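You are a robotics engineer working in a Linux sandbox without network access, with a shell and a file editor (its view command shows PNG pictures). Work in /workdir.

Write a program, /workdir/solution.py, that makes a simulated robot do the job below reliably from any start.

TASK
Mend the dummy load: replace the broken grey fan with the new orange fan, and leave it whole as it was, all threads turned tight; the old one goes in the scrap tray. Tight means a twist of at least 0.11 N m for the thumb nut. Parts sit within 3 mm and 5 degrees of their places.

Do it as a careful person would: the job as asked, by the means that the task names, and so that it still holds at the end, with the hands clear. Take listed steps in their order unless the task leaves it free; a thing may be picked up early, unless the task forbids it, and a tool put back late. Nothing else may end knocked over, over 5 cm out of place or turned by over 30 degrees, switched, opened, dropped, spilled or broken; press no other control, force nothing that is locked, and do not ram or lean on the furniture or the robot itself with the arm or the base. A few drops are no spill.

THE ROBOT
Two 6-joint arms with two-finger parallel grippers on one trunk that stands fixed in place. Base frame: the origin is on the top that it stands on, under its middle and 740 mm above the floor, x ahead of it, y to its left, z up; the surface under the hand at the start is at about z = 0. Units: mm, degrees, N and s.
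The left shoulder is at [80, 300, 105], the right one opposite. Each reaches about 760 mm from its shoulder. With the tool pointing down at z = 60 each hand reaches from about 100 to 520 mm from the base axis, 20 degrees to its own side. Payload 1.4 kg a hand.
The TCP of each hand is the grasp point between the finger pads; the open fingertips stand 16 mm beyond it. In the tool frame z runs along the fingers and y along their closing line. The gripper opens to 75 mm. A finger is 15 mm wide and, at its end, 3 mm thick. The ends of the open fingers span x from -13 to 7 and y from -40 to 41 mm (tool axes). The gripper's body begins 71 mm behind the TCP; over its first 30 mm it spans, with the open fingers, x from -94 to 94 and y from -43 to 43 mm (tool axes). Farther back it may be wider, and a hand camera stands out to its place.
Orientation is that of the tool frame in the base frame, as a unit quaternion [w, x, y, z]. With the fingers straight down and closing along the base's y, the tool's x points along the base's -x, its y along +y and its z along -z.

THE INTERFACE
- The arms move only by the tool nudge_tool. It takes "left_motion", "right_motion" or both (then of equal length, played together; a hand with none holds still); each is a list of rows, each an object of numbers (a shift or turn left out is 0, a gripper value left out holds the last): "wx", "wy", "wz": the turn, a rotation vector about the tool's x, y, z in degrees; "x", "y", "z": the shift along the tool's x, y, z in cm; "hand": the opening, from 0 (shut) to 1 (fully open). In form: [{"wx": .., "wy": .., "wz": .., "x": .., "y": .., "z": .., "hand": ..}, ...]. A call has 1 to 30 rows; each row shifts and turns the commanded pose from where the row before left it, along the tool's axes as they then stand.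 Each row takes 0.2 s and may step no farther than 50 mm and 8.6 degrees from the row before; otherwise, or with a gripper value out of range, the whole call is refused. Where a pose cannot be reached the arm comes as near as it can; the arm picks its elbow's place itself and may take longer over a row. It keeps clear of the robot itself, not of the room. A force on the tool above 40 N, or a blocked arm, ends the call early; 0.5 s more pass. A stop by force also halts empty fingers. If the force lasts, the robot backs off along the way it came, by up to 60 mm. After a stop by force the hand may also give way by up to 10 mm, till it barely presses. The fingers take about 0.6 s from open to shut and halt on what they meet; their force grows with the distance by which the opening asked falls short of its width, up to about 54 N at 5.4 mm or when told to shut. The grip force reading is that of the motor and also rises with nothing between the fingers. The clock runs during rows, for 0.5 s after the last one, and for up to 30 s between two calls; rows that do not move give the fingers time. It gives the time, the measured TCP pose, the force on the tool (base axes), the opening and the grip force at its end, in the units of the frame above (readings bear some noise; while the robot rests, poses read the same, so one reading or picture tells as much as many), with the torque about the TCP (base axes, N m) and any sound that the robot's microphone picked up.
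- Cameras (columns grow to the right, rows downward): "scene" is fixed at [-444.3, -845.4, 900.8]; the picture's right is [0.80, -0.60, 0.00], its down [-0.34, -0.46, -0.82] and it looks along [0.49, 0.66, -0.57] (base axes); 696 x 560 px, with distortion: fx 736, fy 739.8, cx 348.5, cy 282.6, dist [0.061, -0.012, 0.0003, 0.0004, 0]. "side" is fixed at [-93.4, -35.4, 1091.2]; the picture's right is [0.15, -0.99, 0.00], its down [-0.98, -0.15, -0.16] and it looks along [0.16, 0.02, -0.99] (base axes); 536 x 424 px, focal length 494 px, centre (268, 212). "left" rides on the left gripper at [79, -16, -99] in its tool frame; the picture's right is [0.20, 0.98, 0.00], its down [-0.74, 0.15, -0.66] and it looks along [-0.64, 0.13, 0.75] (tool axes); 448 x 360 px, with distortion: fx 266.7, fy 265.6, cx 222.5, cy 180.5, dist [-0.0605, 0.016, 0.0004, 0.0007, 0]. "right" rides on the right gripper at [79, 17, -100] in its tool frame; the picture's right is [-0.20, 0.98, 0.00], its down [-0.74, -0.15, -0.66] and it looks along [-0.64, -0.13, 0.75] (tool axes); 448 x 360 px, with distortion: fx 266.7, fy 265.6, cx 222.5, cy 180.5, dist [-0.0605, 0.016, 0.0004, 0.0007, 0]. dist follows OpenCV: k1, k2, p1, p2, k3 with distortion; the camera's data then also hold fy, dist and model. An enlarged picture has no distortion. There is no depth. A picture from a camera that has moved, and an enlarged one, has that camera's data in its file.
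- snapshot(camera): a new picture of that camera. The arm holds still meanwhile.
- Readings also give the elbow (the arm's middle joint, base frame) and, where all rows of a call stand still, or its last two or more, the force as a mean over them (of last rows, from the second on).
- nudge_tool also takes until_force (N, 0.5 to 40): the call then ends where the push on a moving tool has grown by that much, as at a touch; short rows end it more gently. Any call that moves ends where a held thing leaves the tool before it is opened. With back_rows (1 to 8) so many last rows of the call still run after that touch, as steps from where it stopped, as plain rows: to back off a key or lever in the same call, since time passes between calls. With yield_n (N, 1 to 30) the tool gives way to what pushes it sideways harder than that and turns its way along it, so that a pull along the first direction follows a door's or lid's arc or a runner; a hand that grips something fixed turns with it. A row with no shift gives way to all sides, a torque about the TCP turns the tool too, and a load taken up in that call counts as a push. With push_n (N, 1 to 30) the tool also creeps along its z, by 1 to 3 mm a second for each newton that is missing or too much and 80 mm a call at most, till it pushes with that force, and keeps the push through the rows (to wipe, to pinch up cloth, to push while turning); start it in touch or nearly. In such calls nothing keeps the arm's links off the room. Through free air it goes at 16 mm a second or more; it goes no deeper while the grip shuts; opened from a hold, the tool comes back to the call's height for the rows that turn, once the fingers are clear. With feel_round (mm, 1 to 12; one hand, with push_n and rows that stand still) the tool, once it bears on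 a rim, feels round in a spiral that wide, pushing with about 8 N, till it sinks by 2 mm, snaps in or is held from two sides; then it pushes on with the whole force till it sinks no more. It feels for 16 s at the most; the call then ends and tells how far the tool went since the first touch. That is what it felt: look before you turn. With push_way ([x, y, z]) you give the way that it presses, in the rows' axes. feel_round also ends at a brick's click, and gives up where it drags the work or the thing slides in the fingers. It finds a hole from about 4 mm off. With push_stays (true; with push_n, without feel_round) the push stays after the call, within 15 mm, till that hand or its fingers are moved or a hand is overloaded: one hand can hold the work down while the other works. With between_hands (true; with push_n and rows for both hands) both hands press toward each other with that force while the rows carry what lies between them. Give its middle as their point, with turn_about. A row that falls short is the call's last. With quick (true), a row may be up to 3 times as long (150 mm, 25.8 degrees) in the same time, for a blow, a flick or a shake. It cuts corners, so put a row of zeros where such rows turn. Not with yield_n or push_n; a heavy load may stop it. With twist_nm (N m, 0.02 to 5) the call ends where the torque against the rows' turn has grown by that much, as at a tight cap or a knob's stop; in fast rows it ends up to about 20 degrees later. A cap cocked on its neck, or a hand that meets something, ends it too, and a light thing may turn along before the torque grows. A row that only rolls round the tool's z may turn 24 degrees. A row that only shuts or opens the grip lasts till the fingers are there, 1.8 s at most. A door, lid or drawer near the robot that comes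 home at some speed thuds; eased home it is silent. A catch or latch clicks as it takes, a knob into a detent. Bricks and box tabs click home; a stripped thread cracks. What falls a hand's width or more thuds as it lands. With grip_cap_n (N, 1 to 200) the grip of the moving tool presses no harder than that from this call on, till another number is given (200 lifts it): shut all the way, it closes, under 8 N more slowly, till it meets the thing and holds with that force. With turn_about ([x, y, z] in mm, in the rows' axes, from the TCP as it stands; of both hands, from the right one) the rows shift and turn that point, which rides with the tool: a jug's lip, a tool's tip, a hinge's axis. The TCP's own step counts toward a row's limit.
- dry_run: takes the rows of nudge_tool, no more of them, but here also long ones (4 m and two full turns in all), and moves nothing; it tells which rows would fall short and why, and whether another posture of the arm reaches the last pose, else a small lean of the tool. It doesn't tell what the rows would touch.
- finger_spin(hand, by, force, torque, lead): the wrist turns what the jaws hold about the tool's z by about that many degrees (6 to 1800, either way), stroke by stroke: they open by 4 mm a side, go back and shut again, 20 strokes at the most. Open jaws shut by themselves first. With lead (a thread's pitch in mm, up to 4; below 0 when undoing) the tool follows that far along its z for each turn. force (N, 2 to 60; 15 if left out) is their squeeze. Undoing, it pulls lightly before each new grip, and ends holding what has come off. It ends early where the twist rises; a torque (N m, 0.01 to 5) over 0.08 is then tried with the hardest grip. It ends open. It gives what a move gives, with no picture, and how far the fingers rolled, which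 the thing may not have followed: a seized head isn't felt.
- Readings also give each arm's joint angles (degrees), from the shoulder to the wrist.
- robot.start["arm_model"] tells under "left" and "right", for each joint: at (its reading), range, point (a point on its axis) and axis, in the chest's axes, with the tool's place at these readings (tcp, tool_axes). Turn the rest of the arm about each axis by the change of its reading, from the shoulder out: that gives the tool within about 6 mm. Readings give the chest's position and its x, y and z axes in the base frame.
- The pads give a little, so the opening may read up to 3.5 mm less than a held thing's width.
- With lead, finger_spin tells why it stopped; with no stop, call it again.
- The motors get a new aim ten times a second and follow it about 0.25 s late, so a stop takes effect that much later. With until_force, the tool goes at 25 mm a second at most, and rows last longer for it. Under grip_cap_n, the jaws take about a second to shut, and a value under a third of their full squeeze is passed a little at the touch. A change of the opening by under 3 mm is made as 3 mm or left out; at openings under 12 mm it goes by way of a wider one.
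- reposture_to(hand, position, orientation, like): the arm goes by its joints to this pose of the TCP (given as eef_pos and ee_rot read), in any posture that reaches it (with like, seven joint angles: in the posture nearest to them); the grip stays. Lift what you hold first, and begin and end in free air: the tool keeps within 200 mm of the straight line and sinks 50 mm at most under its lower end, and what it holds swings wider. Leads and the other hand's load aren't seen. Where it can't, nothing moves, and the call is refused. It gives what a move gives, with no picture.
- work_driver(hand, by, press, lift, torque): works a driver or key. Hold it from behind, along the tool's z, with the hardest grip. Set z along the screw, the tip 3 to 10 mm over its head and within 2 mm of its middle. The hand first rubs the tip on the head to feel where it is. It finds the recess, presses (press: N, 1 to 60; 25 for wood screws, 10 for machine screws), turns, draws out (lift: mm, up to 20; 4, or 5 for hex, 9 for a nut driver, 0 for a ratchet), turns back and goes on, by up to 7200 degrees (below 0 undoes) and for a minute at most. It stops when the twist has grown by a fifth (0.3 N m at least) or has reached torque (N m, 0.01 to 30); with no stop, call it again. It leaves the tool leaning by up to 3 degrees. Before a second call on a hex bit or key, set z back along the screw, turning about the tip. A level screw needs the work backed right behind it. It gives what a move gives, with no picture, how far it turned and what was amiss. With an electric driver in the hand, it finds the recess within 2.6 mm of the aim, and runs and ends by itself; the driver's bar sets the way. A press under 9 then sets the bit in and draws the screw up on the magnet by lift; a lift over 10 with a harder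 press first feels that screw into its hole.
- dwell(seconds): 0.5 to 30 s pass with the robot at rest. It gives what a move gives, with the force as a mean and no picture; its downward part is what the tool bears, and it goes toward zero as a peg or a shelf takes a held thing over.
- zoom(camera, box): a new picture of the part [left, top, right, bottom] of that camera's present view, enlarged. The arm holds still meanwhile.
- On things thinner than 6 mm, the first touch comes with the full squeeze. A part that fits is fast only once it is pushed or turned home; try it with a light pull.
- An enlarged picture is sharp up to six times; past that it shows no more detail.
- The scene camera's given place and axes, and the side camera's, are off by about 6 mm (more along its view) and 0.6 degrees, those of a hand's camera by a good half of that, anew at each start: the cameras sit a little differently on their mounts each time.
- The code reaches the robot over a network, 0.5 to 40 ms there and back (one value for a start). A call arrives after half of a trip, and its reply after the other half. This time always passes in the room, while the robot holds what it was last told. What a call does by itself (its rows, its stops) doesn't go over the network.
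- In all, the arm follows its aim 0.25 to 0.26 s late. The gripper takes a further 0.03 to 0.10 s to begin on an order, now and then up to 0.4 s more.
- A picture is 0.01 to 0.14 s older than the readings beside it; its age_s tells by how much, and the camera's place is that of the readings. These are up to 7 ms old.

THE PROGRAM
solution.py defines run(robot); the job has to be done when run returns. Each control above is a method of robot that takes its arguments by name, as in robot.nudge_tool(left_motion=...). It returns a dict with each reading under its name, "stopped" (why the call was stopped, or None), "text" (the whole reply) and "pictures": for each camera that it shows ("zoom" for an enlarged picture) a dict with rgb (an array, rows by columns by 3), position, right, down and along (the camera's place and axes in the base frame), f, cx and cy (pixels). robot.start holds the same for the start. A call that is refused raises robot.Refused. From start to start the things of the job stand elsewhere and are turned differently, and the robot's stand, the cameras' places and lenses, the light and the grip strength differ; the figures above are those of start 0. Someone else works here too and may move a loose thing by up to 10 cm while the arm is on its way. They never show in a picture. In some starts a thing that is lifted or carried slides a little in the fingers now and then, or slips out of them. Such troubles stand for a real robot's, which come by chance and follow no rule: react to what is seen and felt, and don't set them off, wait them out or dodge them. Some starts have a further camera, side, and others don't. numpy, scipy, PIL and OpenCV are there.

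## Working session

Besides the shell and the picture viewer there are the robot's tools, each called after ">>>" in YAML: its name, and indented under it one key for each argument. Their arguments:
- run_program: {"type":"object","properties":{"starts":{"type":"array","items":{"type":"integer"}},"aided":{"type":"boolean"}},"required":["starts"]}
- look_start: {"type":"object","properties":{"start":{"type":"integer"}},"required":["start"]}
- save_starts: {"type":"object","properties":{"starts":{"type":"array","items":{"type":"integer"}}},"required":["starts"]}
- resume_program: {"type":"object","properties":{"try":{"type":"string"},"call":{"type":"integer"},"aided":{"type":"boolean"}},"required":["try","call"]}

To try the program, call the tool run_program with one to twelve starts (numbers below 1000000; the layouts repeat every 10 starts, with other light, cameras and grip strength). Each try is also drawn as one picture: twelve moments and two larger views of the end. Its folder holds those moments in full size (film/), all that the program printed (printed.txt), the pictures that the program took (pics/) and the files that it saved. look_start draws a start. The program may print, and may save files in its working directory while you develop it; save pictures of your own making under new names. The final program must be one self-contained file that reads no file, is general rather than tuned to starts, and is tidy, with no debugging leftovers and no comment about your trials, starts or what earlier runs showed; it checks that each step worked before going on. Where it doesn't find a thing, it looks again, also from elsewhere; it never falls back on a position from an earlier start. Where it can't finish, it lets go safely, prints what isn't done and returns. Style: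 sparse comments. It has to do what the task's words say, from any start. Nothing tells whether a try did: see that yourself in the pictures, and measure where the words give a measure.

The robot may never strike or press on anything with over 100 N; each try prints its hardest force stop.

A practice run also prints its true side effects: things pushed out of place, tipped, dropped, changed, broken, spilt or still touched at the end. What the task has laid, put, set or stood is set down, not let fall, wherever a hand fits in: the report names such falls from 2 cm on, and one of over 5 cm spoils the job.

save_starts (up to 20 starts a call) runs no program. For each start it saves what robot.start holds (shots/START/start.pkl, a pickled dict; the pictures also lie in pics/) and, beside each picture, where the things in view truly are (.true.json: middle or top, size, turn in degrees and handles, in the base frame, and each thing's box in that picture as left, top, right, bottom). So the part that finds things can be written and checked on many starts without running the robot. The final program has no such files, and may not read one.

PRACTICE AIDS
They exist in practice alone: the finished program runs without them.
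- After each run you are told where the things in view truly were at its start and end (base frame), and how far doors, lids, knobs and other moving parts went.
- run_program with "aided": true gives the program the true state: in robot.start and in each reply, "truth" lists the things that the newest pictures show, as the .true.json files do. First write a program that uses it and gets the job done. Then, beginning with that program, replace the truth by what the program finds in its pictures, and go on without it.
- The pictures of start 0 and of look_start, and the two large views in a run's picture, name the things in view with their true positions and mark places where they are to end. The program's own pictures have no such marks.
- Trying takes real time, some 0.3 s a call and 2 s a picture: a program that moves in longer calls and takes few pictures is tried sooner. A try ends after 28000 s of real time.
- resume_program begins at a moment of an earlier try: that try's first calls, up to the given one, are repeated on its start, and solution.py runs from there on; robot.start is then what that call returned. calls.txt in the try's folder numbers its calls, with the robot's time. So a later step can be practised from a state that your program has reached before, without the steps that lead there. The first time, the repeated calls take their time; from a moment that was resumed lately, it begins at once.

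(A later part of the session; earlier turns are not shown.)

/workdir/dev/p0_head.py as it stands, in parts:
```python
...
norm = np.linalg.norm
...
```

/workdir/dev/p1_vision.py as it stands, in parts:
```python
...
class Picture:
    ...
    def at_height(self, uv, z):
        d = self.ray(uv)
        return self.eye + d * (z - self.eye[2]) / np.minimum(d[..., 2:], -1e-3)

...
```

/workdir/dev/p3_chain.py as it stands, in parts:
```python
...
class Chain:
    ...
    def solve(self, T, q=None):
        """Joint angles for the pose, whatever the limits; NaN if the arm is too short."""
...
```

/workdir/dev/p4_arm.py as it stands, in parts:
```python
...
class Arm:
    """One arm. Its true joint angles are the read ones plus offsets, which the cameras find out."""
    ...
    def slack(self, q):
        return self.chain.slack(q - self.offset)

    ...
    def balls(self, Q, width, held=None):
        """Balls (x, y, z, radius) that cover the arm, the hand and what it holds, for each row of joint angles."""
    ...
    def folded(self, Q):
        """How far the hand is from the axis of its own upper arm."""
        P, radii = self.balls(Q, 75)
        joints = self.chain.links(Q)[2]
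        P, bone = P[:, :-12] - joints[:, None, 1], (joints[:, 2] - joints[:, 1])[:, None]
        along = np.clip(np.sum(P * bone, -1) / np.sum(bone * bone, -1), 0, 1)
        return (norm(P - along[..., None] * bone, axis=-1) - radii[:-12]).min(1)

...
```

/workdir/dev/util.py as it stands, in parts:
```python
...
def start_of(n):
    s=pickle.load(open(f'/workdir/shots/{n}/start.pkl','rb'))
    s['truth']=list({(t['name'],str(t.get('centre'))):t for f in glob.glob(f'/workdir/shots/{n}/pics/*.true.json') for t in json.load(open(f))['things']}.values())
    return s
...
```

```bash
cd /workdir/dev; cat p2_models.py p7_find.py plan.py
```

```text
# ---------------------------------------------------------------- the parts

STUDS = ((25.0, 25.0), (-25.0, -25.0))
CORNERS = tuple(itertools.product((25.0, -25.0), repeat=2))
BOARD_TOP, SINK_TOP, FAN_TOP, GUARD_TOP, STUD_TOP = 13.5, 48.0, 73.0, 76.0, 82.0
THREAD, PITCH = 4.3, 0.7
TRAY_FLOOR = 4.0
TWIST = 0.2


def load_model():
    m = Model((0, 0, 60))
    m.body(box((-85, 85), (-60, 60), (0, 7.5)))
    m.rectangle((-84.9, 84.9), (-59.9, 59.9), 7.5, (0.9, 0, 0.3), 6, 0.3)
    m.body(box((-75, 75), (-52, 52), (12.5, 13.5)), GREENER, 4)
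    for y in (14, -6):
        m.body(box((-69.9, -48.2), (y - 4.45, y + 4.45), (13.5, 22.7)), BRIGHT, 4, 0.5)
    for y in (18, 0):
        m.body(lathe(60, y, ((5, 13.5), (5, 27.6)), 12))
        m.ring(60, y, 27.6, 3.5, BRIGHT, 8, 0.5)
    for x, y in itertools.product((-70, 70), (-47, 47)):
        m.ring(x, y, 14.9, 2.45, BRIGHT, 6, 0.5)
    m.body(box((-42, 42), (-30, 30), (13.5, SINK_TOP)))
    m.body(box((-11, 11), (-41.5, -30), (13.5, 48)))
    for x, y in STUDS:
        m.body(lathe(x, y, ((2, SINK_TOP), (2, STUD_TOP)), 8))
    return m


def guard_model():
    m = Model((0, 0, 8))
    m.body(box((-30.1, 30.1), (-30.1, 30.1), (0, 3)), BRIGHT)
    m.body(lathe(0, 0, ((23, 3), (23, 15))))
    for x, y in CORNERS:
        m.ring(x, y, 3, 2.35, DARK, 8, 0.3)
    for inner, outer, n in ((5.0, 7.8, 12), (9.7, 12.3, 20), (14.2, 16.8, 28), (18.65, 21.0, 36)):
        m.ring(0, 0, 15, inner, BRIGHT, n - 4, 0.8, -1)
        m.ring(0, 0, 15, outer, DARK, n, 0.8, 1)
    return m


def nut_model():
    m = Model((0, 0, 18))
    pieces = [lathe(0, 0, ((9.28, 14.3), (10.18, 15), (10.18, 22.75), (9.28, 24)), 48),
              lathe(0, 0, ((4.5, 2), (4.5, 14.3))), lathe(0, 0, ((6.5, 0), (6.5, 3.5), (4.5, 5.5)))]
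    for s in pieces:
        m.body(s, BRASSY, 1.5, 1.0, pieces)
    m.ring(0, 0, 24, 2.3, DARK, 12)
    m.ring(0, 0, 24, 9.3, ANY, 32)
    return m


def fan_model(orange):
    m = Model((0, 0, 15))
    frame, plug = box((-30, 30), (-30, 30), (0, 25)), box((-6.75, 6.75), (-36.9, -30), (0, 15))
    m.body(frame, DARK, 3, 1.0, (plug,))
    m.see_through.append(frame)
    m.body(plug, BRIGHT, 2, 1.0, (frame,))
    m.rectangle((-30, 30), (-30, 30), 25, ANY, 3, 0.5)
    for x, y in CORNERS:
        m.ring(x, y, 24.1, 2.55, DARK, 10, 1.0, -1)
        m.ring(x, y, 25, 3.2, DARK, 10, 0.7, 1)
    if orange:
        m.ring(0, 0, 25, 28.2, WARM, 48, 0.7, 1)
        m.ring(0, 0, 21.7, 12.5, BRIGHT, 28, 1.0, -1)
        for k in range(7):
            R = rot((0, 0, 21.2 + k * 360 / 7))
            m.line(R @ (14, 0, 21.9), R @ (25, 1.7, 21.9), R @ (0, -1, 0), (0.9, 0.3, 0), 2.0)
    return m


def tray_model():
    m = Model((0, 0, 14))
    m.outlines.append((box((-70, 70), (-60, 60), (0, 28)), REDDER, 4, 1.0, ()))
    m.body(box((-70, 70), (-60, 60), (0, TRAY_FLOOR)))
    for sign in (1, -1):
        m.body(box((67 * sign, 70 * sign), (-60, 60), (0, 28)))
        m.body(box((-70, 70), (57 * sign, 60 * sign), (0, 28)))
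    m.rectangle((-67, 67), (-57, 57), 28, DARK, 6, 0.5)
    return m


def leaflet_model():
    m = Model((0, 0, 100))
    m.body(Solid([(x, y, z) for x in (-210, 210) for y, z in ((-97, 0), (97, 0), (0, 265))]))
    return m


def mast_model():
    m = Model((0, 0, 200))
    m.body(lathe(0, 0, ((48, 0), (48, 90)), 12))
    m.body(Solid(np.vstack([circle(0, 0, 90, 35, 12), circle(-60, 0, 600, 60, 12)])))
    return m


def fingers_model(width):
    # z, front x, back x, inner y at the front and at the back, outer y
    levels = ((16, 5.9, -4, 0, 0, 2.65), (13.3, 6.4, -7.9, 0, 0, 3.0), (-10.9, 6.4, -26.4, 0, 0, 7.3),
              (-42, 6.9, -56.9, 1.5, 2.8, 19.7), (-66, 7, -95, 1.5, 3, 26))
    m = Model()
    for side in (1, -1):
        rings = [[(x, side * (width / 2 + y), z) for x, y in ((front, a), (front, out), (back, b), (back, out))]
                 for z, front, back, a, b, out in levels]
        pieces = [Solid(rings[0] + rings[1] + rings[2]), Solid(rings[2] + rings[3]), Solid(rings[3] + rings[4])]
        m.body(pieces[0], DARK, 1.0, 1.0, pieces)
        m.body(pieces[1], DARK, 2.0, 0.7, pieces)
        m.body(pieces[2])
    return m



# ---------------------------------------------------------------- finding things

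def chroma(rgb):
    return rgb / (rgb.sum(-1, keepdims=True) + 1e-6)


def ground(step, z=0.0, x=(-400, 900), y=(-900, 900)):
    return np.stack(np.meshgrid(np.arange(*x, step), np.arange(*y, step), [float(z)]), -1)[:, :, 0]


def within(outline, P, margin=0.0):
    return (P[..., :2] @ outline[:, :2].T + outline[:, 2]).max(-1) < -margin


def sampled(pic, P, image=None):
    """The picture's colours at a grid of points, and which of these it shows."""
    uv = pic.project(P)
    return pic.colours(uv, image), pic.inside(uv) & (unit(P - pic.eye) @ pic.T[:3, 2] > 0.6)


def table_colour(pic, P):
    """The commonest strong colour at the points."""
    rgb, seen = sampled(pic, P)
    rgb = rgb[seen & (rgb.sum(-1) > 90) & (norm(chroma(rgb) - 1 / 3, axis=-1) > 0.05)]
    if len(rgb) < 50:
        return None
    votes = norm(chroma(rgb)[:, None] - chroma(rgb)[::len(rgb) // 50], axis=-1) < 0.025
    return np.median(rgb[votes[:, votes.sum(0).argmax()]], 0)


def tints(pic, table):
    """Masks of the picture for the colours that tell the things apart."""
    like = lambda colour: norm(chroma(pic.smooth) - chroma(colour), axis=-1) < 0.45 * norm(chroma(colour) - 1 / 3)
    if like(table).mean() > 0.03:
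        table = np.median(pic.smooth[like(table)], 0)
    hue, strength, value = np.moveaxis(cv2.cvtColor(pic.smooth, cv2.COLOR_RGB2HSV), -1, 0)
    value = value / table.max()
    coloured = lambda middle, span: (np.abs(wrap(hue - middle)) < span) & (strength > 0.45) & (value > 0.15)
    masks = dict(table=like(table) & (value > 0.2), red=coloured(0, 10), orange=coloured(19, 9),
                 brass=coloured(48, 17), green=coloured(138, 22),
                 white=(strength < 0.22) & (value > 0.85), black=(strength < 0.4) & (value < 0.55))
    return {name: mask.astype(np.float32) for name, mask in masks.items()}


def table_outline(pics, table):
    """The half planes (a, b, c: a x + b y + c < 0) that bound what the pictures show of the table."""
    P = ground(10)
    found = np.zeros(P.shape[:2], bool)
    for pic in pics:
        shown, seen = sampled(pic, P, tints(pic, table)["table"])
        found |= cv2.erode(np.uint8((shown > 0.5) & seen), np.ones((3, 3))) > 0
    if found.sum() < 100:
        raise Trouble("the table cannot be made out")
    return ConvexHull(P[found][:, :2]).equations


def spots(pic, masks, thing, outline):
    """Places where the picture shows the thing's colour with the table round it: score, x, y; the best first."""
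    tint, height, radius = thing.tint
    P = ground(5, height)
    mine, seen = sampled(pic, P, masks[tint])
    table = sampled(pic, P, masks["table"])[0]
    seen &= within(outline, P, -10)

    def mean(image, inner, outer):
        r = 5 * norm(np.mgrid[-30:31, -30:31], axis=0)
        ring = np.float32((r >= inner) & (r <= outer))
        return cv2.filter2D(image * seen, -1, ring / ring.sum())

    score = mean(mine, 0, radius) * (0.1 + mean(table, thing.radius + 5, thing.radius + 35)) * (1 - mean(table, 0, radius))
    size = 2 * int(thing.radius / 5) + 1
    peaks = (score >= cv2.dilate(score, np.ones((size, size)))) & (score > 0.012)
    return sorted(np.c_[score[peaks], P[peaks][:, :2]].tolist(), reverse=True)


def find_leaflet(pics, table, outline):
    """The pose at which the leaflet covers white, and hides the table, in all the pictures; None if there is none."""
    along = np.linspace(-200, 200, 9)
    pages = np.array([(x, side * 90 * (1 - z / 265), z) for x in along for side in (1, -1) for z in (5, 70, 150, 245)])
    around = np.array([(x, y, 0) for x in along for y in (-112, 112)] + [(x, y, 0) for x in (-225, 225) for y in (-85, -30, 30, 85)])
    masks = [tints(pic, table) for pic in pics]

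    def scores(places):
        c, s = np.cos(np.radians(places[:, 2:])), np.sin(np.radians(places[:, 2:]))
        put = lambda P: np.stack([places[:, :1] + c * P[:, 0] - s * P[:, 1], places[:, 1:2] + s * P[:, 0] + c * P[:, 1],
                                  0 * c + P[:, 2]], -1)
        total = np.where(within(outline, put(pages[pages[:, 2] < 10]), -40).all(1), 0, -np.inf)
        ok = np.flatnonzero(total == 0)
        for rows in np.array_split(ok, len(ok) // 20000 + 1) if len(ok) else ():
            inner, outer = put(pages)[rows], put(around)[rows]
            for pic, mask in zip(pics, masks):
                for P, image in ((inner, 0.5 * mask["white"] - 2 * mask["table"]), (outer, 2 * mask["table"] - 0.7)):
                    value, seen = sampled(pic, P, cv2.blur(image, (3, 3)))
                    total[rows] += np.sum(value * seen, 1)
        return total

    grid = lambda *ranges: np.array(list(itertools.product(*(np.arange(*r) for r in ranges))), float)
    places = grid((-300, 800, 25), (-800, 801, 25), (0, 180, 7.5))
    places = places[within(outline, places, 50)]
    places = places[np.argsort(-scores(places))[:12]]
    places = (places[:, None] + grid((-15, 16, 5), (-15, 16, 5), (-6, 7, 1.5))).reshape(-1, 3)
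    total = scores(places)
    x, y, yaw = places[total.argmax()]
    return flat(x, y, 0, yaw) if total.max() > 15 else None


def recognise(pic, model, poses, radius, others=()):
    """The best fit of the model near any of the poses."""
    spread = [radius, radius, 4, 0.7, 0.7, 15]
    fits = []
    for X in sweep(pic, model, poses, radius, others, 8):
        start = min(poses, key=lambda Y: norm(gap(X, Y)[3:]))
        uv = pic.project(apply(X, model.centre))
        X = shifted(start, pic.at_height(uv, apply(start, model.centre)[2]) - apply(start, model.centre))
        fits.append(fit([pic], model, X, spread, (6, 4, 3, 2, 1.5, 1), others))
    return max(fits, key=lambda f: f.share, default=Fit(poses[0]))
VERB='-v' in sys.argv
def say(*a): pass
def brief(): pass
class R:
    def __init__(s,st): s.start=st
    Refused=KeyError
LOG=[]
def tele(self,path,still=1,width=None,**o):
    self.q=np.array(path[-1])-self.offset; self.aim=self.q
    if self.slack(np.array(path)).min()<1: LOG.append('SLACK %.0f'%self.slack(np.array(path)).min())
    if width is not None: self.width=width
    return 'x' if 'twist_nm' in o else None
Arm.follow=tele; Arm.resync=lambda s:None; Arm.nudge=lambda s,*a,**k:None
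def _set(s,T,*a,**k): s.go(T); return True
Arm.settle=_set
def _cal(s): s.calibrated=True; return 1
Arm.calibrate=_cal
Eyes.measure=lambda s,arm,model,guess,*a,**k:guess
Eyes.in_hand=lambda s,*a,**k:True
class PJ(Job):
    def take(s,arm,thing,grasp):
        def g(w,f=None): arm.width=w or thing.width
        arm.grip=g; LOG.append(f'{arm.side[0]}:{thing.name[:5]}'+('/' if grasp[2,2]>-.99 else '')); Job.take(s,arm,thing,grasp)
    def bear_down(s,arm,T): s.slide(arm,T); LOG.append('@%d,%d'%(T[0,3],T[1,3]))
    def unscrew(s,nut):
        arm=s.main
        def g(w,f=None): arm.width=w or 20
        arm.grip=g; Job.unscrew(s,nut)
    def rest(s,arm,q):
        Job.rest(s,arm,q); LOG.append('rest:%s%d,%d'%(arm.side[0],*arm.tool[:2,3]))
    def start_thread(s,arm,place):
        a=heading(arm.tool); g=arm.grip; arm.grip=lambda *a:0; Job.start_thread(s,arm,place); arm.grip=g; LOG.append('s%d'%((a-heading(arm.tool))%360)); return True
    def screw(s,nut):
        arm=s.main
        def g(w,f=None): arm.width=w or 20
        arm.grip=g; Job.screw(s,nut)
    def tighten(s,*a): return True
    def look_on_load(s,arm,thing): return gap(thing.home,thing.seat)*(thing not in s.room.nuts)
    def twist(s,arm): return 1
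    def bare(s,*a): return True
    def travel(s,arm,T,width=None):
        Job.travel(s,arm,T,width)
_route=Room.route
def route(s,arm,T,width):
    try: p=_route(s,arm,T,width)
    except Trouble:
        def who(q):
            P,rad=arm.balls(q[None],max(width,arm.width),arm.held)
            d={t.name:(s.distance(P,[u for u in s.things if u is not t])-rad)[0] for t in s.standing()}
            k=min(d,key=lambda k:d[k].min()); return f'{k} {d[k].min():.0f} ball {d[k].argmin()} all {s.clearance(arm,q[None],width,arm.held,wary=True)[0]:.0f} q {q.round()}'
        LOG.append(f'\n   from {arm.tool[:3,3].round()} [{who(arm.joints)}]\n   to {T[:3,3].round()} [{who(arm.chain.solve(T))}]\n'); raise
    c=s.clearance(arm,p,max(width,arm.width),arm.held,wary=True)
    o=s.overhang(arm,p).max()
    if o>15: LOG.append(f'(o{o:.0f})')
    if c.min()<8: LOG.append(f'(c{c.min():.0f})')
    return p
Room.route=route
def setup(n,rng=None):
    st=start_of(n); j=PJ(R(st)); r=j.room
    for a in j.arms:
        def g(w,f=None,a=a): a.width=w or 20
        a.grip=g
    for t,name in((r.load,'dummy load'),(r.new,'new orange fan'),(r.tray,'scrap tray'),(r.leaflet,'fan leaflet')):
        t.X=true_pose(st,name) if any(x['name']==name for x in st['truth']) else flat(-180,20,0,90)
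    r.table=table_outline([Picture(st['pictures'][k]) for k in('scene','side')],np.array([70.,110,110]))
    if rng is not None:
        for t in (r.load,r.new,r.tray):
            X0=t.X
            for _ in range(200):
                t.X=flat(*(X0[:2,3]+rng.uniform(-70,70,2)),0,rng.uniform(0,360)); P=apply(t.X,t.lattice)
                if r.distance(P,[t]).min()>10 and (P[:,:2]@r.table[:,:2].T+r.table[:,2]).max()<0 and min(norm(P[:,:2]-a.chain.base,axis=1).min() for a in j.arms)>100: break
            else: t.X=X0
    j.eyes.move_anchor(r.load.X,VAGUE); return j
if __name__=='__main__':
  import traceback
  seeds=[int(a) for a in sys.argv[1:] if a.isdigit()] or [0]
  for seed in seeds:
   for n in range(10):
    j=setup(n,np.random.default_rng(seed*100+n) if seed else None); LOG.clear(); t=time.time()
    try:
        j.choose_main(); LOG.append(f'main={j.main.side[0]} {[int(np.ptp(j.roll_range(j.main,u))) for u in j.room.nuts]}')
        for name,f,thing in j.steps(): f(thing)
    except Trouble as e:
        LOG.append(f'FAIL {f.__name__} {e} load {j.room.load.X[:2,3]} new {j.room.new.X[:2,3]} tray {j.room.tray.X[:2,3]}')
        if VERB: traceback.print_exc()
    print(seed,n,f'{time.time()-t:.0f}s',' '.join(LOG))
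```

```bash
cd /workdir/dev; cat p1_vision.py; ls ../runs ../runs/021_start31 ../shots/1/pics
```

```text
# ---------------------------------------------------------------- pictures and edge models

class Picture:
    def __init__(self, data):
        self.rgb = np.asarray(data["rgb"], np.float32)
        self.size = np.array(self.rgb.shape[1::-1])
        axes = np.array([data["right"], data["down"], data["along"]]).T
        self.T = pose(data["position"], nearest_rotation(axes))
        self.f = np.array([data["f"], data.get("fy", data["f"])])
        self.c = np.array([data["cx"], data["cy"]]) - 0.5
        self.dist = np.array(data.get("dist", np.zeros(5)), float)
        self.smooth = cv2.GaussianBlur(self.rgb, (0, 0), 0.7)

    @property
    def eye(self):
        return self.T[:3, 3]

    def depth(self, P):
        return (P - self.eye) @ self.T[:3, 2]

    def project(self, P):
        Q = (np.asarray(P, float) - self.eye) @ self.T[:3, :3]
        x, y = np.moveaxis(np.clip(Q[..., :2] / np.maximum(Q[..., 2:], 1.0), -3, 3), -1, 0)
        k1, k2, p1, p2, k3 = self.dist
        r2 = np.minimum(x * x + y * y, 2.0)
        k = 1 + r2 * (k1 + r2 * (k2 + r2 * k3))
        return np.stack([x * k + 2 * p1 * x * y + p2 * (r2 + 2 * x * x),
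                         y * k + 2 * p2 * x * y + p1 * (r2 + 2 * y * y)], -1) * self.f + self.c

    def ray(self, uv):
        q = ((np.asarray(uv, float) - self.c) / self.f).reshape(-1, 1, 2)
        q = cv2.undistortPoints(q, np.eye(3), self.dist).reshape(-1, 2)
        return unit(np.c_[q, np.ones(len(q))] @ self.T[:3, :3].T).reshape(np.shape(uv)[:-1] + (3,))

    def at_height(self, uv, z):
        d = self.ray(uv)
        return self.eye + d * (z - self.eye[2]) / np.minimum(d[..., 2:], -1e-3)

    def inside(self, uv, margin=2):
        return np.all((uv >= margin) & (uv <= self.size - 1 - margin), -1)

    def colours(self, uv, image=None):
        m = np.asarray(uv, np.float32).reshape(len(uv), -1, 2)
        image = self.smooth if image is None else image
        out = cv2.remap(image, m, None, cv2.INTER_LINEAR, borderMode=cv2.BORDER_REPLICATE)
        return out.reshape(np.shape(uv)[:-1] + image.shape[2:])


class Solid:
    """A convex body, given by its corner points."""

    def __init__(self, points):
        self.points = np.asarray(points, float)
        self.planes = np.unique(ConvexHull(self.points).equations.round(5), axis=0)

    def crossed(self, eye, P, far=1.0, grow=0.0):
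        """Which of the sight lines from eye to P (up to far times that length) pass through the body."""
        slope = (P - eye) @ self.planes[:, :3].T
        slope[np.abs(slope) < 1e-9] = 1e-9
        t = (grow - self.planes[:, 3] - self.planes[:, :3] @ eye) / slope
        enter = np.where(slope < 0, t, 0).max(1)
        return enter < np.minimum(np.where(slope > 0, t, np.inf).min(1), far)

    def outline(self, eye, step):
        """Points on the silhouette, with its direction and the way inward."""
        middle = self.points.mean(0)
        w = unit(middle - eye)
        u = unit(np.cross(w, (0.31, 0.83, 0.46)))
        d = self.points - eye
        flatten = np.c_[d @ u, d @ np.cross(w, u)] / np.maximum(d @ w, 1.0)[:, None]
        a = self.points[cv2.convexHull((1000 * flatten).astype(np.float32), returnPoints=False)[:, 0]]
        e = np.roll(a, -1, 0) - a
        length = np.maximum(norm(e, axis=1), 1e-9)
        end = np.cumsum(length)
        s = np.arange(step / 2, end[-1], step)
        i = np.searchsorted(end, s)
        P = a[i] + e[i] * (1 - (end[i] - s) / length[i])[:, None]
        return P, unit(e[i]), unit(middle - P)


def box(x, y, z):
    return Solid(list(itertools.product(x, y, z)))


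def circle(x, y, z, r, n):
    a = (np.arange(n) + 0.5) * 2 * np.pi / n
    return np.c_[x + r * np.cos(a), y + r * np.sin(a), np.full(n, float(z))]


def lathe(x, y, profile, n=32):
    return Solid(np.vstack([circle(x, y, z, r, n) for r, z in profile]))


# How the colour changes across an edge, going inward; the shorter the vector, the more any change will do.
BRIGHT = (0.58, 0.58, 0.58)
DARK = (-0.58, -0.58, -0.58)
WARM = (0.75, 0.0, -0.66)
BRASSY = (0.45, 0.0, -0.4)
REDDER = (0.85, -0.37, -0.37)
GREENER = (-0.75, 0.1, -0.65)
ANY = (0.0, 0.0, 0.0)


class Model:
    def __init__(self, centre=(0, 0, 0)):
        self.centre = np.array(centre, float)
        self.solids, self.outlines, self.see_through = [], [], []
        self.marks = np.zeros((0, 16))

    @property
    def points(self):
        return np.vstack([s.points for s in self.solids])

    def body(self, solid, colour=None, step=3.0, weight=1.0, union=()):
        self.solids.append(solid)
        if colour is not None:
            self.outlines.append((solid, colour, step, weight, union))
        return solid

    def mark(self, P, along, inward, colour, weight=1.0, wall=0):
        """wall: 1 or -1 where a wall below the edge faces inward or outward; the edge counts while that is hidden."""
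        columns = [np.broadcast_to(v, P.shape) for v in (P, along, inward, colour)]
        self.marks = np.vstack([self.marks, np.c_[np.hstack(columns), np.full(len(P), weight), wall * columns[2]]])

    def line(self, a, b, inward, colour, step=3.0, weight=1.0, wall=0):
        a, b = np.array(a, float), np.array(b, float)
        n = max(1, round(norm(b - a) / step))
        self.mark(a + np.outer((np.arange(n) + 0.5) / n, b - a), unit(b - a), inward, colour, weight, wall)

    def rectangle(self, x, y, z, colour, step=3.0, weight=1.0, wall=0):
        for i, sign in ((0, 1), (1, -1)):
            self.line((x[0], y[i], z), (x[1], y[i], z), (0, sign, 0), colour, step, weight, wall)
            self.line((x[i], y[0], z), (x[i], y[1], z), (sign, 0, 0), colour, step, weight, wall)

    def ring(self, x, y, z, r, colour, n, weight=1.0, wall=0):
        P = circle(x, y, z, r, n)
        inward = unit((x, y, z) - P)
        self.mark(P, np.cross(inward, UP), inward, colour, weight, wall)

    def plus(self, other, T):
        """This model with another one standing at T."""
        both = Model(self.centre)
        moved = {s: Solid(apply(T, s.points)) for s in other.solids}
        both.solids = self.solids + list(moved.values())
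        both.see_through = self.see_through + [moved[s] for s in other.see_through]
        both.outlines = self.outlines + [(moved[s], c, step, w, [moved[u] for u in union])
                                         for s, c, step, w, union in other.outlines]
        m, R = other.marks, T[:3, :3].T
        both.marks = np.vstack([self.marks, np.c_[apply(T, m[:, :3]), m[:, 3:6] @ R, m[:, 6:9] @ R, m[:, 9:13],
                                                 m[:, 13:] @ R]])
        return both

    def edges(self, X, eye, others=()):
        """The edge points that are in sight: place, direction, way inward, colour change, weight."""
        e = apply(inv(X), eye)
        rows = [self.marks[np.sum(self.marks[:, 13:] * unit(e - self.marks[:, :3]), 1) < 0.05, :13]]
        for solid, colour, step, weight, union in self.outlines:
            P, along, inward = solid.outline(e, step)
            free = np.ones(len(P), bool)
            for s in union:
                if s is not solid:
                    free &= ~s.crossed(e, P, np.inf, 0.3)
            rows.append(np.c_[P, along, inward, np.tile((*colour, weight), (len(P), 1))][free])
        E = np.vstack(rows)
        for s in self.solids:
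            hidden = s.crossed(e, E[:, :3], 1.0, -0.25)
            if s in self.see_through:
                hidden &= (E[:, :3] @ s.planes[:, :3].T + s.planes[:, 3]).max(1) > -0.2
            E = E[~hidden]
        for model, Y in others:
            Z = inv(Y) @ X
            for s in model.solids:
                E = E[~s.crossed(apply(Z, e), apply(Z, E[:, :3]), 1.0, 1.0)]
        return E


def in_picture(pic, E, X, margin=2):
    """The edge points that lie in the picture, their pixels and their inward normals there."""
    P = apply(X, E[:, :3])
    uv = pic.project(P)
    t = pic.project(P + 0.2 * E[:, 3:6] @ X[:3, :3].T) - uv
    n = unit(t[:, ::-1] * (1, -1))
    n *= np.where(np.sum(n * (pic.project(P + 0.2 * E[:, 6:9] @ X[:3, :3].T) - uv), 1) < 0, -1, 1)[:, None]
    keep = pic.inside(uv, margin) & (pic.depth(P) > 20) & (norm(t, axis=1) * pic.depth(P) > 0.03 * pic.f[0])
    return E[keep], uv[keep], n[keep]


def response(change, colour):
    return np.sum(change * colour, -1) + 0.7 * (1 - norm(colour, axis=-1)).clip(0) * norm(change, axis=-1)


def find_edges(pic, E, uv, n, reach):
    """Seeks each edge along its normal: how far off it lies, and how clear it is (0 to 1)."""
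    s = np.arange(-np.ceil(reach) - 2, np.ceil(reach) + 2.1, 0.5)
    line = uv[:, None] + s[:, None] * n[:, None]
    side = (n[:, ::-1] * (1, -1))[:, None]
    profile = sum(pic.colours(line + k * side) for k in (-1.2, 0, 1.2)) / 3
    r = response(profile[:, 4:] - profile[:, :-4], E[:, None, 9:12])
    s = s[2:-2]
    peak = (r[:, 1:-1] >= r[:, :-2]) & (r[:, 1:-1] > r[:, 2:])
    merit = np.where(peak, np.sqrt(np.maximum(r[:, 1:-1], 0)) * np.exp(-0.7 * (s[1:-1] / reach) ** 2), 0)
    i, k = np.arange(len(E)), merit.argmax(1) + 1
    a, b, c = r[i, k - 1], r[i, k], r[i, k + 1]
    offset = s[k] + 0.25 * np.clip((a - c) / np.minimum(a - 2 * b + c, -1e-6), -2, 2)
    return offset, np.where(merit.max(1) > 0, np.clip((b - 3.0) / 12.0, 0, 1), 0)


class Fit:
    """A model's pose X, the share of its edges that were found there, and the covariance of shift and turn."""

    def __init__(self, X, share=0.0, count=0, cov=None):
        self.X, self.share, self.count = X, share, count
        self.cov = np.eye(6) * 1e4 if cov is None else cov


def fit(pics, model, X, spread, reaches=(4, 2.5, 1.5, 1.0), others=(), prior=None):
    """Fits the model to pictures taken from one place. spread: the prior's covariance; reaches in mm."""
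    prior = X if prior is None else prior
    prior_info = np.linalg.inv(spread if np.ndim(spread) == 2 else np.diag(np.square(spread)))
    at = pose(model.centre)
    for reach in reaches:
        seen = model.edges(X, pics[0].eye, others)
        scale = max(pics[0].depth(apply(X, model.centre)), 50.0)
        found = []
        for pic in pics:
            E, uv, n = in_picture(pic, seen, X)
            if len(E):
                px = max(reach * pic.f[0] / scale, 1.5)
                offset, clear = find_edges(pic, E, uv, n, px)
                found.append((pic, E, uv + offset[:, None] * n, n, clear, px))
        count = sum(len(f[1]) for f in found)
        if count < 8:
            return Fit(X)
        for _ in range(4):
            H, g = prior_info.copy(), prior_info @ gap(X @ at, prior @ at)
            centre, good, total = apply(X, model.centre), 0.0, 0.0
            for pic, E, target, n, clear, px in found:
                P = apply(X, E[:, :3])
                uv = pic.project(P)
                G = np.stack([np.sum((pic.project(P + 0.1 * d) - uv) * n, 1) * 10 for d in np.eye(3)], 1)
                J = np.c_[G, np.radians(np.cross(P - centre, G))]
                r = np.sum((target - uv) * n, 1)
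                fine = np.hypot(0.5, 0.12 * pic.f[0] / scale)
                sigma = max(fine, 0.25 * px)
                w = 0.5 * E[:, 12] * clear / (1 + (r / sigma) ** 2) ** 2 / sigma ** 2
                H += (J.T * w) @ J
                g += (J.T * w) @ r
                good += np.sum(E[:, 12] * np.minimum(2 * clear, 1) * np.exp(-0.25 * (r / fine) ** 2))
                total += E[:, 12].sum()
            d = np.linalg.solve(H, g)
            X = shifted(turned(X, d[3:], centre), d[:3])
    return Fit(X, good / total, count, np.linalg.inv(H))


def sweep(pic, model, poses, radius, others=(), keep=3):
    """Slides the model, in each of the poses, over the picture by up to radius (mm); gives the best matches."""
    scale = pic.f[0] / max(pic.depth(apply(poses[0], model.centre)), 50.0)
    step = max(1.0, 0.8 * scale, radius * scale / 20)
    image = cv2.GaussianBlur(pic.rgb, (0, 0), 0.8 * step)
    gx, gy = (cv2.Sobel(image, cv2.CV_32F, *d, scale=step / 4) for d in ((1, 0), (0, 1)))
    gradient = np.concatenate([gx, gy], 2)
    k = int(radius * scale / step)
    grid = np.stack(np.meshgrid(np.arange(-k, k + 1), np.arange(-k, k + 1)), -1) * step
    matches = []
    for X in poses:
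        E, uv, n = in_picture(pic, model.edges(X, pic.eye, others), X, -radius * scale / 2)
        if len(E) < 8:
            continue
        pick = np.linspace(0, len(E) - 1, min(len(E), 260)).astype(int)
        E, uv, n = E[pick], uv[pick], n[pick].astype(np.float32)
        at = np.rint(uv[:, None] + grid.reshape(1, -1, 2)).astype(int)
        ok = pic.inside(at, 1)
        G = gradient[np.clip(at[..., 1], 0, pic.size[1] - 1), np.clip(at[..., 0], 0, pic.size[0] - 1)]
        nx, ny = n[:, :1, None], n[:, 1:, None]
        across = response(G[..., :3] * nx + G[..., 3:] * ny, E[:, None, 9:12].astype(np.float32))
        along = norm(G[..., 3:] * nx - G[..., :3] * ny, axis=-1)
        r = np.clip((across - 0.7 * along) / 14, 0, 1) * ok
        score = (E[:, 12] @ r / (0.7 * E[:, 12] @ ok + 0.3 * E[:, 12].sum())).reshape(grid.shape[:2]).astype(np.float32)
        peaks = np.argwhere(score >= cv2.dilate(score, np.ones((5, 5))))
        middle = uv.mean(0)
        for i, j in sorted(peaks, key=lambda p: -score[tuple(p)])[:keep]:
            matches.append((score[i, j], X, middle, middle + grid[i, j]))
    best = []
    for score, X, a, b in sorted(matches, key=lambda m: -m[0]):
        Y = turned(X, np.degrees(np.cross(pic.ray(a), pic.ray(b))), pic.eye)
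        if all(norm(gap(Y, Z) / (4, 4, 4, 8, 8, 8)) > 1 for Z in best):
            best.append(Y)
        if len(best) == keep:
            break
    return best

../runs:
002_start1
003_start1
004_start10
005_start1
006_start1
006_start6
007_start3
008_start1
009_start1
010_start1
011_start1
012_start1
013_start1
014_start11
014_start18
015_start10
015_start11
015_start12
015_start13
015_start14
015_start15
015_start16
015_start17
015_start18
015_start19
016_start1
016_start23
016_start25
016_start28
017_start1
017_start23
017_start25
017_start28
018_start1
018_start8
019_start1
020_start1
021_start30
021_start31
021_start32
021_start37

../runs/021_start31:
calls.txt
cp_0.pkl
cp_1.pkl
cp_2.pkl
cp_3.pkl
film
film.png
fits
moves.txt
pics
printed.txt
solution.py

../shots/1/pics:
000_left.json
000_left.png
000_left.true.json
000_right.json
000_right.png
000_right.true.json
000_scene.json
000_scene.png
000_scene.true.json
000_side.json
000_side.png
000_side.true.json
```

```bash
cd /workdir; cat runs/021_start31/printed.txt | cut -c1-260 | head -60; cat runs/021_start30/printed.txt | cut -c1-260 | head -40; cat dev/util.py; python3 - <<'E'
import pickle
d=pickle.load(open('/workdir/runs/020_start1/dry.pkl','rb'))
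for o in d[-24:-20]: print(o[:3],o[4][:900]); print()
E
```

```text
== cp 0 #78 t=133 == cp 1 #140 t=241 == cp 2 #160 t=268    #173 nudge_tool {} w=41.7 stopped in row 8 (left hand): the held thing left the tool; the commanded pose is now the measured one
#173 TROUBLE Lost('the grey fan is not where it was')
== cp 3 #201 t=323    #206 nudge_tool {} w=75.0 row 30 (row 30: the arm would meet the robot's body; short by 16.0 mm and 0.0 degrees)
#206 TROUBLE NoWay("a place is out of the arm's reach")
   #212 nudge_tool {} w=75.0 row 1 (row 1: the arm would meet the robot's body; short by 8.0 mm and 3.0 degrees)
#212 TROUBLE NoWay("a place is out of the arm's reach")
   #214 reposture_to {} w=75.0 stopped (right hand): the arm was blocked (hand on the robot's body); the commanded pose is now the measured o
   #219 nudge_tool {} w=75.0 row 1 (row 1: the arm would meet the robot's body; short by 12.0 mm and 2.0 degrees)
#219 TROUBLE NoWay("a place is out of the arm's reach")
   #227 nudge_tool {} w=74.6 row 1 (row 1: the arm would meet the robot's body; short by 7.0 mm and 2.0 degrees)
#227 TROUBLE NoWay("a place is out of the arm's reach")
   #232 nudge_tool {} w=75.0 row 17 (row 17: the arm would meet the robot's body; short by 15.0 mm and 0.0 degrees)
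#232 TROUBLE NoWay("a place is out of the arm's reach")
#234 TROUBLE Trouble('no hand can bring the orange fan to its place')
#235 TROUBLE Trouble('no hand can bring the orange fan to its place')
FAILED Trouble('no hand can bring the orange fan to its place') 
== cp 0 #75 t=132 == cp 1 #134 t=235 == cp 2 #158 t=266 == cp 3 #183 t=301    #193 nudge_tool {} w=75.0 row 2 (row 2: the arm would meet the robot's body; short by 6.0 mm and 0.0 degrees)
#193 TROUBLE NoWay("a place is out of the arm's reach")
== cp 4 #250 t=388 == cp 5 #291 t=432 #384 tight [ 0.86  0.06  0.56 -0.01  0.31 -0.05]
== cp 6 #384 t=579 #480 tight [ 0.59  0.3   0.93  0.33  0.3  -0.14]
== cp 7 #480 t=730 
import pickle, glob, json, time, sys
np.set_printoptions(precision=2,suppress=True,linewidth=200)
def overlay(pic,items,z=2):
    im=cv2.resize(np.clip(pic.rgb,0,255).astype(np.uint8)[:,:,::-1],None,fx=z,fy=z,interpolation=cv2.INTER_CUBIC).copy()
    for it in items:
        model,X=it[:2]; others=it[2] if len(it)>2 else ()
        E,uv,n=in_picture(pic,model.edges(X,pic.eye,others),X)
        if not len(E): continue
        off,clear=find_edges(pic,E,uv,n,2)
        for p,o,c in zip(uv,off,clear):
            q=((p+.5)*z-.5)*16
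            cv2.circle(im,(int(q[0]),int(q[1])),18,(0,255,255) if (abs(o)<1 and c>.3) else (255,0,255),-1,cv2.LINE_AA,4)
    return im
def sheet(ims,name,cols=2):
    h=max(i.shape[0] for i in ims);w=max(i.shape[1] for i in ims)
    ims=[cv2.copyMakeBorder(i,0,h-i.shape[0],0,w-i.shape[1],0) for i in ims]
    while len(ims)%cols: ims.append(np.zeros_like(ims[0]))
    cv2.imwrite(name,np.vstack([np.hstack(ims[i:i+cols]) for i in range(0,len(ims),cols)]))
def true_pose(o,name,k=0):
    t=[t for t in o['truth'] if t['name']==name and 'centre' in t][k]
    X=flat(*t['centre'][:2],t['foot_top_z'][0],t['yaw'])
    return X@flat(0,3.5) if name in('new orange fan','broken grey fan') else X
def rpose(o,h):
    q=o[h+'_ee_rot']; return pose(o[h+'_eef_pos'],Rotation.from_quat([q[1],q[2],q[3],q[0]]).as_matrix())
def calib(s,h):
    p=Picture(s['pictures'][h]); p.T=inv(rpose(s,h))@p.T; M=fingers_model(75)
    f=max((fit([p],M,X,[3]*3+[.3]*3,(4,3,2,1),prior=np.eye(4)) for X in sweep(p,M,[np.eye(4)],10)),key=lambda f:f.share)
    return inv(f.X)@p.T

def start_of(n):
    s=pickle.load(open(f'/workdir/shots/{n}/start.pkl','rb'))
    s['truth']=list({(t['name'],str(t.get('centre'))):t for f in glob.glob(f'/workdir/shots/{n}/pics/*.true.json') for t in json.load(open(f))['things']}.values())
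    return s
def load_fit(path):
    d=pickle.load(open(path,'rb'))
    pics=[]
    for p in d['pics']:
        q=Picture.__new__(Picture); q.rgb=p['rgb'].astype(np.float32); q.size=np.array(q.rgb.shape[1::-1]); q.T=p['T'];q.f=p['f'];q.c=p['c'];q.dist=p['dist'];q.smooth=cv2.GaussianBlur(q.rgb,(0,0),.7); pics.append(q)
    d['pics']=pics; return d
def pic_of(p):
    q=Picture.__new__(Picture); q.rgb=p['rgb'].astype(np.float32); q.size=np.array(q.rgb.shape[1::-1]); q.T=p['T'];q.f=p['f'];q.c=p['c'];q.dist=p['dist'];q.smooth=cv2.GaussianBlur(q.rgb,(0,0),.7); return q
(-155, 20, -105) right hand would fall short: row 12, 13, 14, 15, 16, 17, 18, 19, 20, 21, 22, 23, 24, 25, 26, 27, 28, 29, 30 (row 12: the arm would meet the robot's body; short by 7.0 mm and 2.0 degrees; another posture of the arm reaches the last pose)

(-155, 20, -75) right hand would fall short: row 14, 15, 16, 17, 18, 19, 20, 21, 22, 23, 24, 25, 26, 27, 28, 29, 30 (row 14: the arm would meet the robot's body; short by 11.0 mm and 4.0 degrees; another posture of the arm reaches the last pose)

(-155, 20, -45) right hand would fall short: row 19, 20, 21, 22, 23, 24, 25, 26, 27, 28, 29, 30 (row 19: the arm would meet the robot's body; short by 8.0 mm and 3.0 degrees; another posture of the arm reaches the last pose)

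(-155, 20, -15) right hand would fall short: row 25, 26, 27, 28, 29, 30 (row 25: the arm would meet the robot's body; short by 11.0 mm and 4.0 degrees; another posture of the arm reaches the last pose)
```

View /workdir/shots/1/pics/000_scene.png

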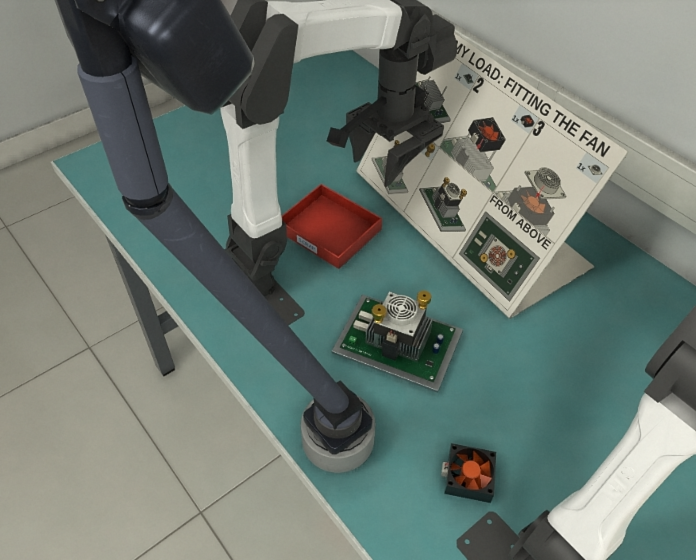

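```bash
cd /workdir; cat dev/mk; cat > dev/t1.py <<'E'
import re
def say(*a): pass
class R:
    def __init__(s,st): s.start=st
st=start_of(1); pic=Picture(st['pictures']['scene'])
print([pic.at_height(np.array(p,float),3).round() for p in [(457,540),(495,513),(520,535),(304,313),(288,325),(285,291)]])
arm=Arm(R(st),'right'); print(arm.chain.points, arm.chain.base)
d=pickle.load(open('/workdir/runs/020_start1/dry.pkl','rb'))
for y,z,roll,Ts,text in d:
    m=re.search(r'row (\d+): ([^;]*);',text)
    if m and y<=-100:
        i=int(m.group(1))-1; T=np.array(Ts[max(i-1,0):i+1]); Q=arm.chain.solve(T)
        P,r=arm.balls(Q,75); hand=slice(0,-12)
        rr=norm(P[1,hand,:2]-arm.chain.base,axis=1)-r[hand]; k=rr.argmin()
        print(y,z,roll,'x',T[-1,0,3],m.group(2)[-20:],'fold',arm.folded(Q).round(),'slack',arm.slack(Q).round(),'near',P[1,k].round(),r[k],'cam',P[1,-14].round(),'tipmin y',P[1,:32,1].min().round())
E
dev/mk dev/t1.py
```

```text
#!/bin/bash
# usage: dev/mk script.py  -> runs the library parts + util + script
cd /workdir; cat dev/p[0-8]_*.py dev/util.py "$1" > /tmp/run_$$.py; shift; python3 /tmp/run_$$.py "$@"; rm /tmp/run_$$.py
[array([  20., -203.,    3.]), array([  82., -209.,    3.]), array([  86., -247.,    3.]), array([ 80., 201.,   3.]), array([ 47., 198.,   3.]), array([ 83., 256.,   3.])]
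[[  59.8 -300.1   64. ]
 [  79.8 -299.9  104.9]
 [ 192.1 -298.6  343.9]
 [ 443.4 -295.9  365.5]
 [ 482.5 -295.5  291.3]
 [ 442.8 -295.5  256.2]] [  59.8 -300.1]
-100 20 -105 x 20.0 eet the robot's body fold [118. 120.] slack [26. 25.] near [  72. -152.   68.] 14.0 cam [-63. -78. 128.] tipmin y -152.0
-100 20 -75 x 30.0 eet the robot's body fold [128. 129.] slack [37. 37.] near [  55. -142.   68.] 14.0 cam [ -54. -118.  128.] tipmin y -140.0
-100 20 -45 x 40.0 eet the robot's body fold [133. 133.] slack [37. 37.] near [ -27. -155.  128.] 20.0 cam [ -27. -155.  128.] tipmin y -128.0
-100 20 -15 x 60.0 eet the robot's body fold [90. 90.] slack [37. 37.] near [  22. -177.  128.] 20.0 cam [  22. -177.  128.] tipmin y -114.0
-100 20 15 x 90.0 eet the robot's body fold [78. 77.] slack [37. 37.] near [  83. -186.  128.] 20.0 cam [  83. -186.  128.] tipmin y -108.0
-100 20 45 x 70.0 eet the robot's body fold [102. 101.] slack [37. 37.] near [ 114. -174.  128.] 20.0 cam [ 114. -174.  128.] tipmin y -129.0
-100 20 75 x 90.0 eet the robot's body fold [131. 129.] slack [37. 37.] near [  65. -142.   68.] 14.0 cam [ 161. -149.  128.] tipmin y -142.0
-100 20 105 x 30.0 eet the robot's body fold [117. 118.] slack [26. 26.] near [  -1. -166.   68.] 14.0 cam [114. -82. 128.] tipmin y -166.0
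-100 65 -105 x -30.0 eet the robot's body fold [126. 130.] slack [25. 25.] near [  32. -139.  113.] 14.0 cam [-116.  -97.  173.] tipmin y -144.0
-100 65 -75 x -20.0 eet the robot's body fold [134. 137.] slack [26. 26.] near [  14. -135.  113.] 14.0 cam [ -98. -137.  173.] tipmin y -134.0
-100 65 -45 x 20.0 eet the robot's body fold [139. 140.] slack [26. 26.] near [ -41. -161.  173.] 20.0 cam [ -41. -161.  173.] tipmin y -125.0
-100 65 -15 x 50.0 eet the robot's body fold [95. 95.] slack [26. 26.] near [  16. -179.  173.] 20.0 cam [  16. -179.  173.] tipmin y -112.0
-100 65 15 x 40.0 eet the robot's body fold [80. 80.] slack [26. 26.] near [  54. -185.  173.] 20.0 cam [  54. -185.  173.] tipmin y -118.0
-100 65 45 x 40.0 eet the robot's body fold [106. 107.] slack [26. 26.] near [  95. -167.  173.] 20.0 cam [  95. -167.  173.] tipmin y -134.0
-100 65 75 x 70.0 eet the robot's body fold [123. 122.] slack [25. 25.] near [  49. -144.  113.] 14.0 cam [ 145. -142.  173.] tipmin y -144.0
-100 110 -105 x -40.0 eet the robot's body fold [138. 141.] slack [14. 15.] near [  24. -137.  158.] 14.0 cam [-126. -100.  218.] tipmin y -143.0
-100 110 -75 x -30.0 eet the robot's body fold [144. 147.] slack [15. 15.] near [   5. -134.  158.] 14.0 cam [-106. -140.  218.] tipmin y -133.0
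-100 110 -45 x 0.0 eet the robot's body fold [148. 149.] slack [16. 16.] near [ -55. -167.  218.] 20.0 cam [ -55. -167.  218.] tipmin y -122.0
-100 110 -15 x 40.0 eet the robot's body fold [101. 101.] slack [16. 16.] near [  10. -181.  218.] 20.0 cam [  10. -181.  218.] tipmin y -110.0
-100 110 15 x 20.0 eet the robot's body fold [87. 88.] slack [16. 16.] near [  42. -183.  218.] 20.0 cam [  42. -183.  218.] tipmin y -121.0
-100 110 45 x 30.0 eet the robot's body fold [114. 114.] slack [15. 15.] near [  88. -164.  218.] 20.0 cam [  88. -164.  218.] tipmin y -135.0
-100 110 75 x 50.0 eet the robot's body fold [130. 130.] slack [15. 15.] near [  34. -146.  158.] 14.0 cam [ 129. -134.  218.] tipmin y -146.0
-130 20 -105 x 60.0 eet the robot's body fold [90. 89.] slack [28. 28.] near [ 101. -191.   68.] 14.0 cam [-17. -92. 128.] tipmin y -191.0
-130 20 -75 x -20.0 eet the robot's body fold [111. 115.] slack [36. 36.] near [  16. -163.   68.] 14.0 cam [ -96. -172.  128.] tipmin y -163.0
-130 20 -45 x 20.0 eet the robot's body fold [111. 112.] slack [36. 36.] near [ -39. -193.  128.] 20.0 cam [ -39. -193.  128.] tipmin y -154.0
-130 20 -15 x 50.0 eet the robot's body fold [65. 65.] slack [37. 37.] near [  16. -210.  128.] 20.0 cam [  16. -210.  128.] tipmin y -142.0
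-130 20 15 x 40.0 eet the robot's body fold [47. 48.] slack [37. 37.] near [  56. -215.  128.] 20.0 cam [  56. -215.  128.] tipmin y -148.0
-130 20 45 x 50.0 eet the robot's body fold [76. 76.] slack [36. 36.] near [ 102. -199.  128.] 20.0 cam [ 102. -199.  128.] tipmin y -162.0
-130 20 105 x 100.0 eet the robot's body fold [96. 93.] slack [27. 28.] near [  46. -180.   68.] 14.0 cam [ 185. -144.  128.] tipmin y -180.0
-130 65 -75 x -30.0 eet the robot's body fold [110. 115.] slack [25. 25.] near [   7. -161.  113.] 14.0 cam [-103. -175.  173.] tipmin y -161.0
-130 65 -45 x 0.0 eet the robot's body fold [119. 121.] slack [25. 25.] near [ -52. -199.  173.] 20.0 cam [ -52. -199.  173.] tipmin y -150.0
-130 65 -15 x 10.0 eet the robot's body fold [76. 78.] slack [25. 25.] near [  -5. -215.  173.] 20.0 cam [  -5. -215.  173.] tipmin y -135.0
-130 65 15 x 30.0 eet the robot's body fold [57. 59.] slack [25. 25.] near [  50. -214.  173.] 20.0 cam [  50. -214.  173.] tipmin y -150.0
-130 65 45 x 40.0 eet the robot's body fold [85. 86.] slack [25. 25.] near [  96. -196.  173.] 20.0 cam [  96. -196.  173.] tipmin y -164.0
-130 110 -75 x -40.0 eet the robot's body fold [123. 128.] slack [14. 14.] near [  -1. -160.  158.] 14.0 cam [-111. -179.  218.] tipmin y -160.0
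-130 110 -45 x -20.0 eet the robot's body fold [132. 136.] slack [15. 15.] near [ -65. -204.  218.] 20.0 cam [ -65. -204.  218.] tipmin y -147.0
-130 110 -15 x 0.0 eet the robot's body fold [87. 89.] slack [15. 15.] near [ -10. -216.  218.] 20.0 cam [ -10. -216.  218.] tipmin y -137.0
-130 110 15 x 20.0 eet the robot's body fold [69. 71.] slack [15. 15.] near [  45. -213.  218.] 20.0 cam [  45. -213.  218.] tipmin y -152.0
-130 110 45 x 10.0 eet the robot's body fold [98. 99.] slack [14. 14.] near [  76. -185.  218.] 20.0 cam [  76. -185.  218.] tipmin y -170.0
-155 20 -105 x 120.0 eet the robot's body fold [81. 78.] slack [28. 28.] near [ 114. -212.   68.] 14.0 cam [ 63. -90. 128.] tipmin y -227.0
-155 20 -75 x 100.0 eet the robot's body fold [83. 80.] slack [31. 30.] near [ 106. -204.   68.] 14.0 cam [  15. -138.  128.] tipmin y -204.0
-155 20 -45 x 50.0 eet the robot's body fold [90. 91.] slack [32. 32.] near [ -18. -208.  128.] 20.0 cam [ -18. -208.  128.] tipmin y -184.0
-155 20 -15 x -10.0 eet the robot's body fold [54. 57.] slack [36. 36.] near [ -11. -241.  128.] 20.0 cam [ -11. -241.  128.] tipmin y -166.0
-155 20 15 x 130.0 eet the robot's body fold [43. 39.] slack [37. 36.] near [  98. -235.  128.] 20.0 cam [  98. -235.  128.] tipmin y -166.0
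-155 20 45 x 100.0 eet the robot's body fold [63. 61.] slack [34. 33.] near [ 127. -237.  128.] 20.0 cam [ 127. -237.  128.] tipmin y -178.0
-155 20 75 x 120.0 eet the robot's body fold [90. 86.] slack [32. 31.] near [  86. -190.   68.] 14.0 cam [ 177. -220.  128.] tipmin y -190.0
-155 20 105 x 140.0 eet the robot's body fold [90. 86.] slack [28. 28.] near [  75. -189.   68.] 14.0 cam [ 218. -192.  128.] tipmin y -201.0
-155 65 -105 x 100.0 eet the robot's body fold [67. 64.] slack [20. 19.] near [ 101. -212.  113.] 14.0 cam [ 36. -98. 173.] tipmin y -225.0
-155 65 -75 x 90.0 eet the robot's body fold [73. 71.] slack [22. 21.] near [  99. -203.  113.] 14.0 cam [   5. -143.  173.] tipmin y -200.0
-155 65 -45 x -40.0 eet the robot's body fold [112. 117.] slack [25. 25.] near [ -72. -235.  173.] 20.0 cam [ -72. -235.  173.] tipmin y -166.0
-155 65 -15 x -20.0 eet the robot's body fold [67. 70.] slack [25. 25.] near [ -16. -241.  173.] 20.0 cam [ -16. -241.  173.] tipmin y -168.0
-155 65 15 x 70.0 eet the robot's body fold [39. 38.] slack [24. 24.] near [  70. -241.  173.] 20.0 cam [  70. -241.  173.] tipmin y -166.0
-155 65 75 x 100.0 eet the robot's body fold [76. 73.] slack [22. 22.] near [  70. -194.  113.] 14.0 cam [ 164. -212.  173.] tipmin y -194.0
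-155 65 105 x 90.0 eet the robot's body fold [64. 62.] slack [19. 19.] near [  63. -205.  113.] 14.0 cam [ 175. -167.  173.] tipmin y -207.0
-155 110 -45 x -50.0 eet the robot's body fold [124. 130.] slack [14. 15.] near [ -78. -237.  218.] 20.0 cam [ -78. -237.  218.] tipmin y -164.0
-155 110 -15 x -30.0 eet the robot's body fold [81. 84.] slack [14. 15.] near [ -22. -241.  218.] 20.0 cam [ -22. -241.  218.] tipmin y -170.0
```

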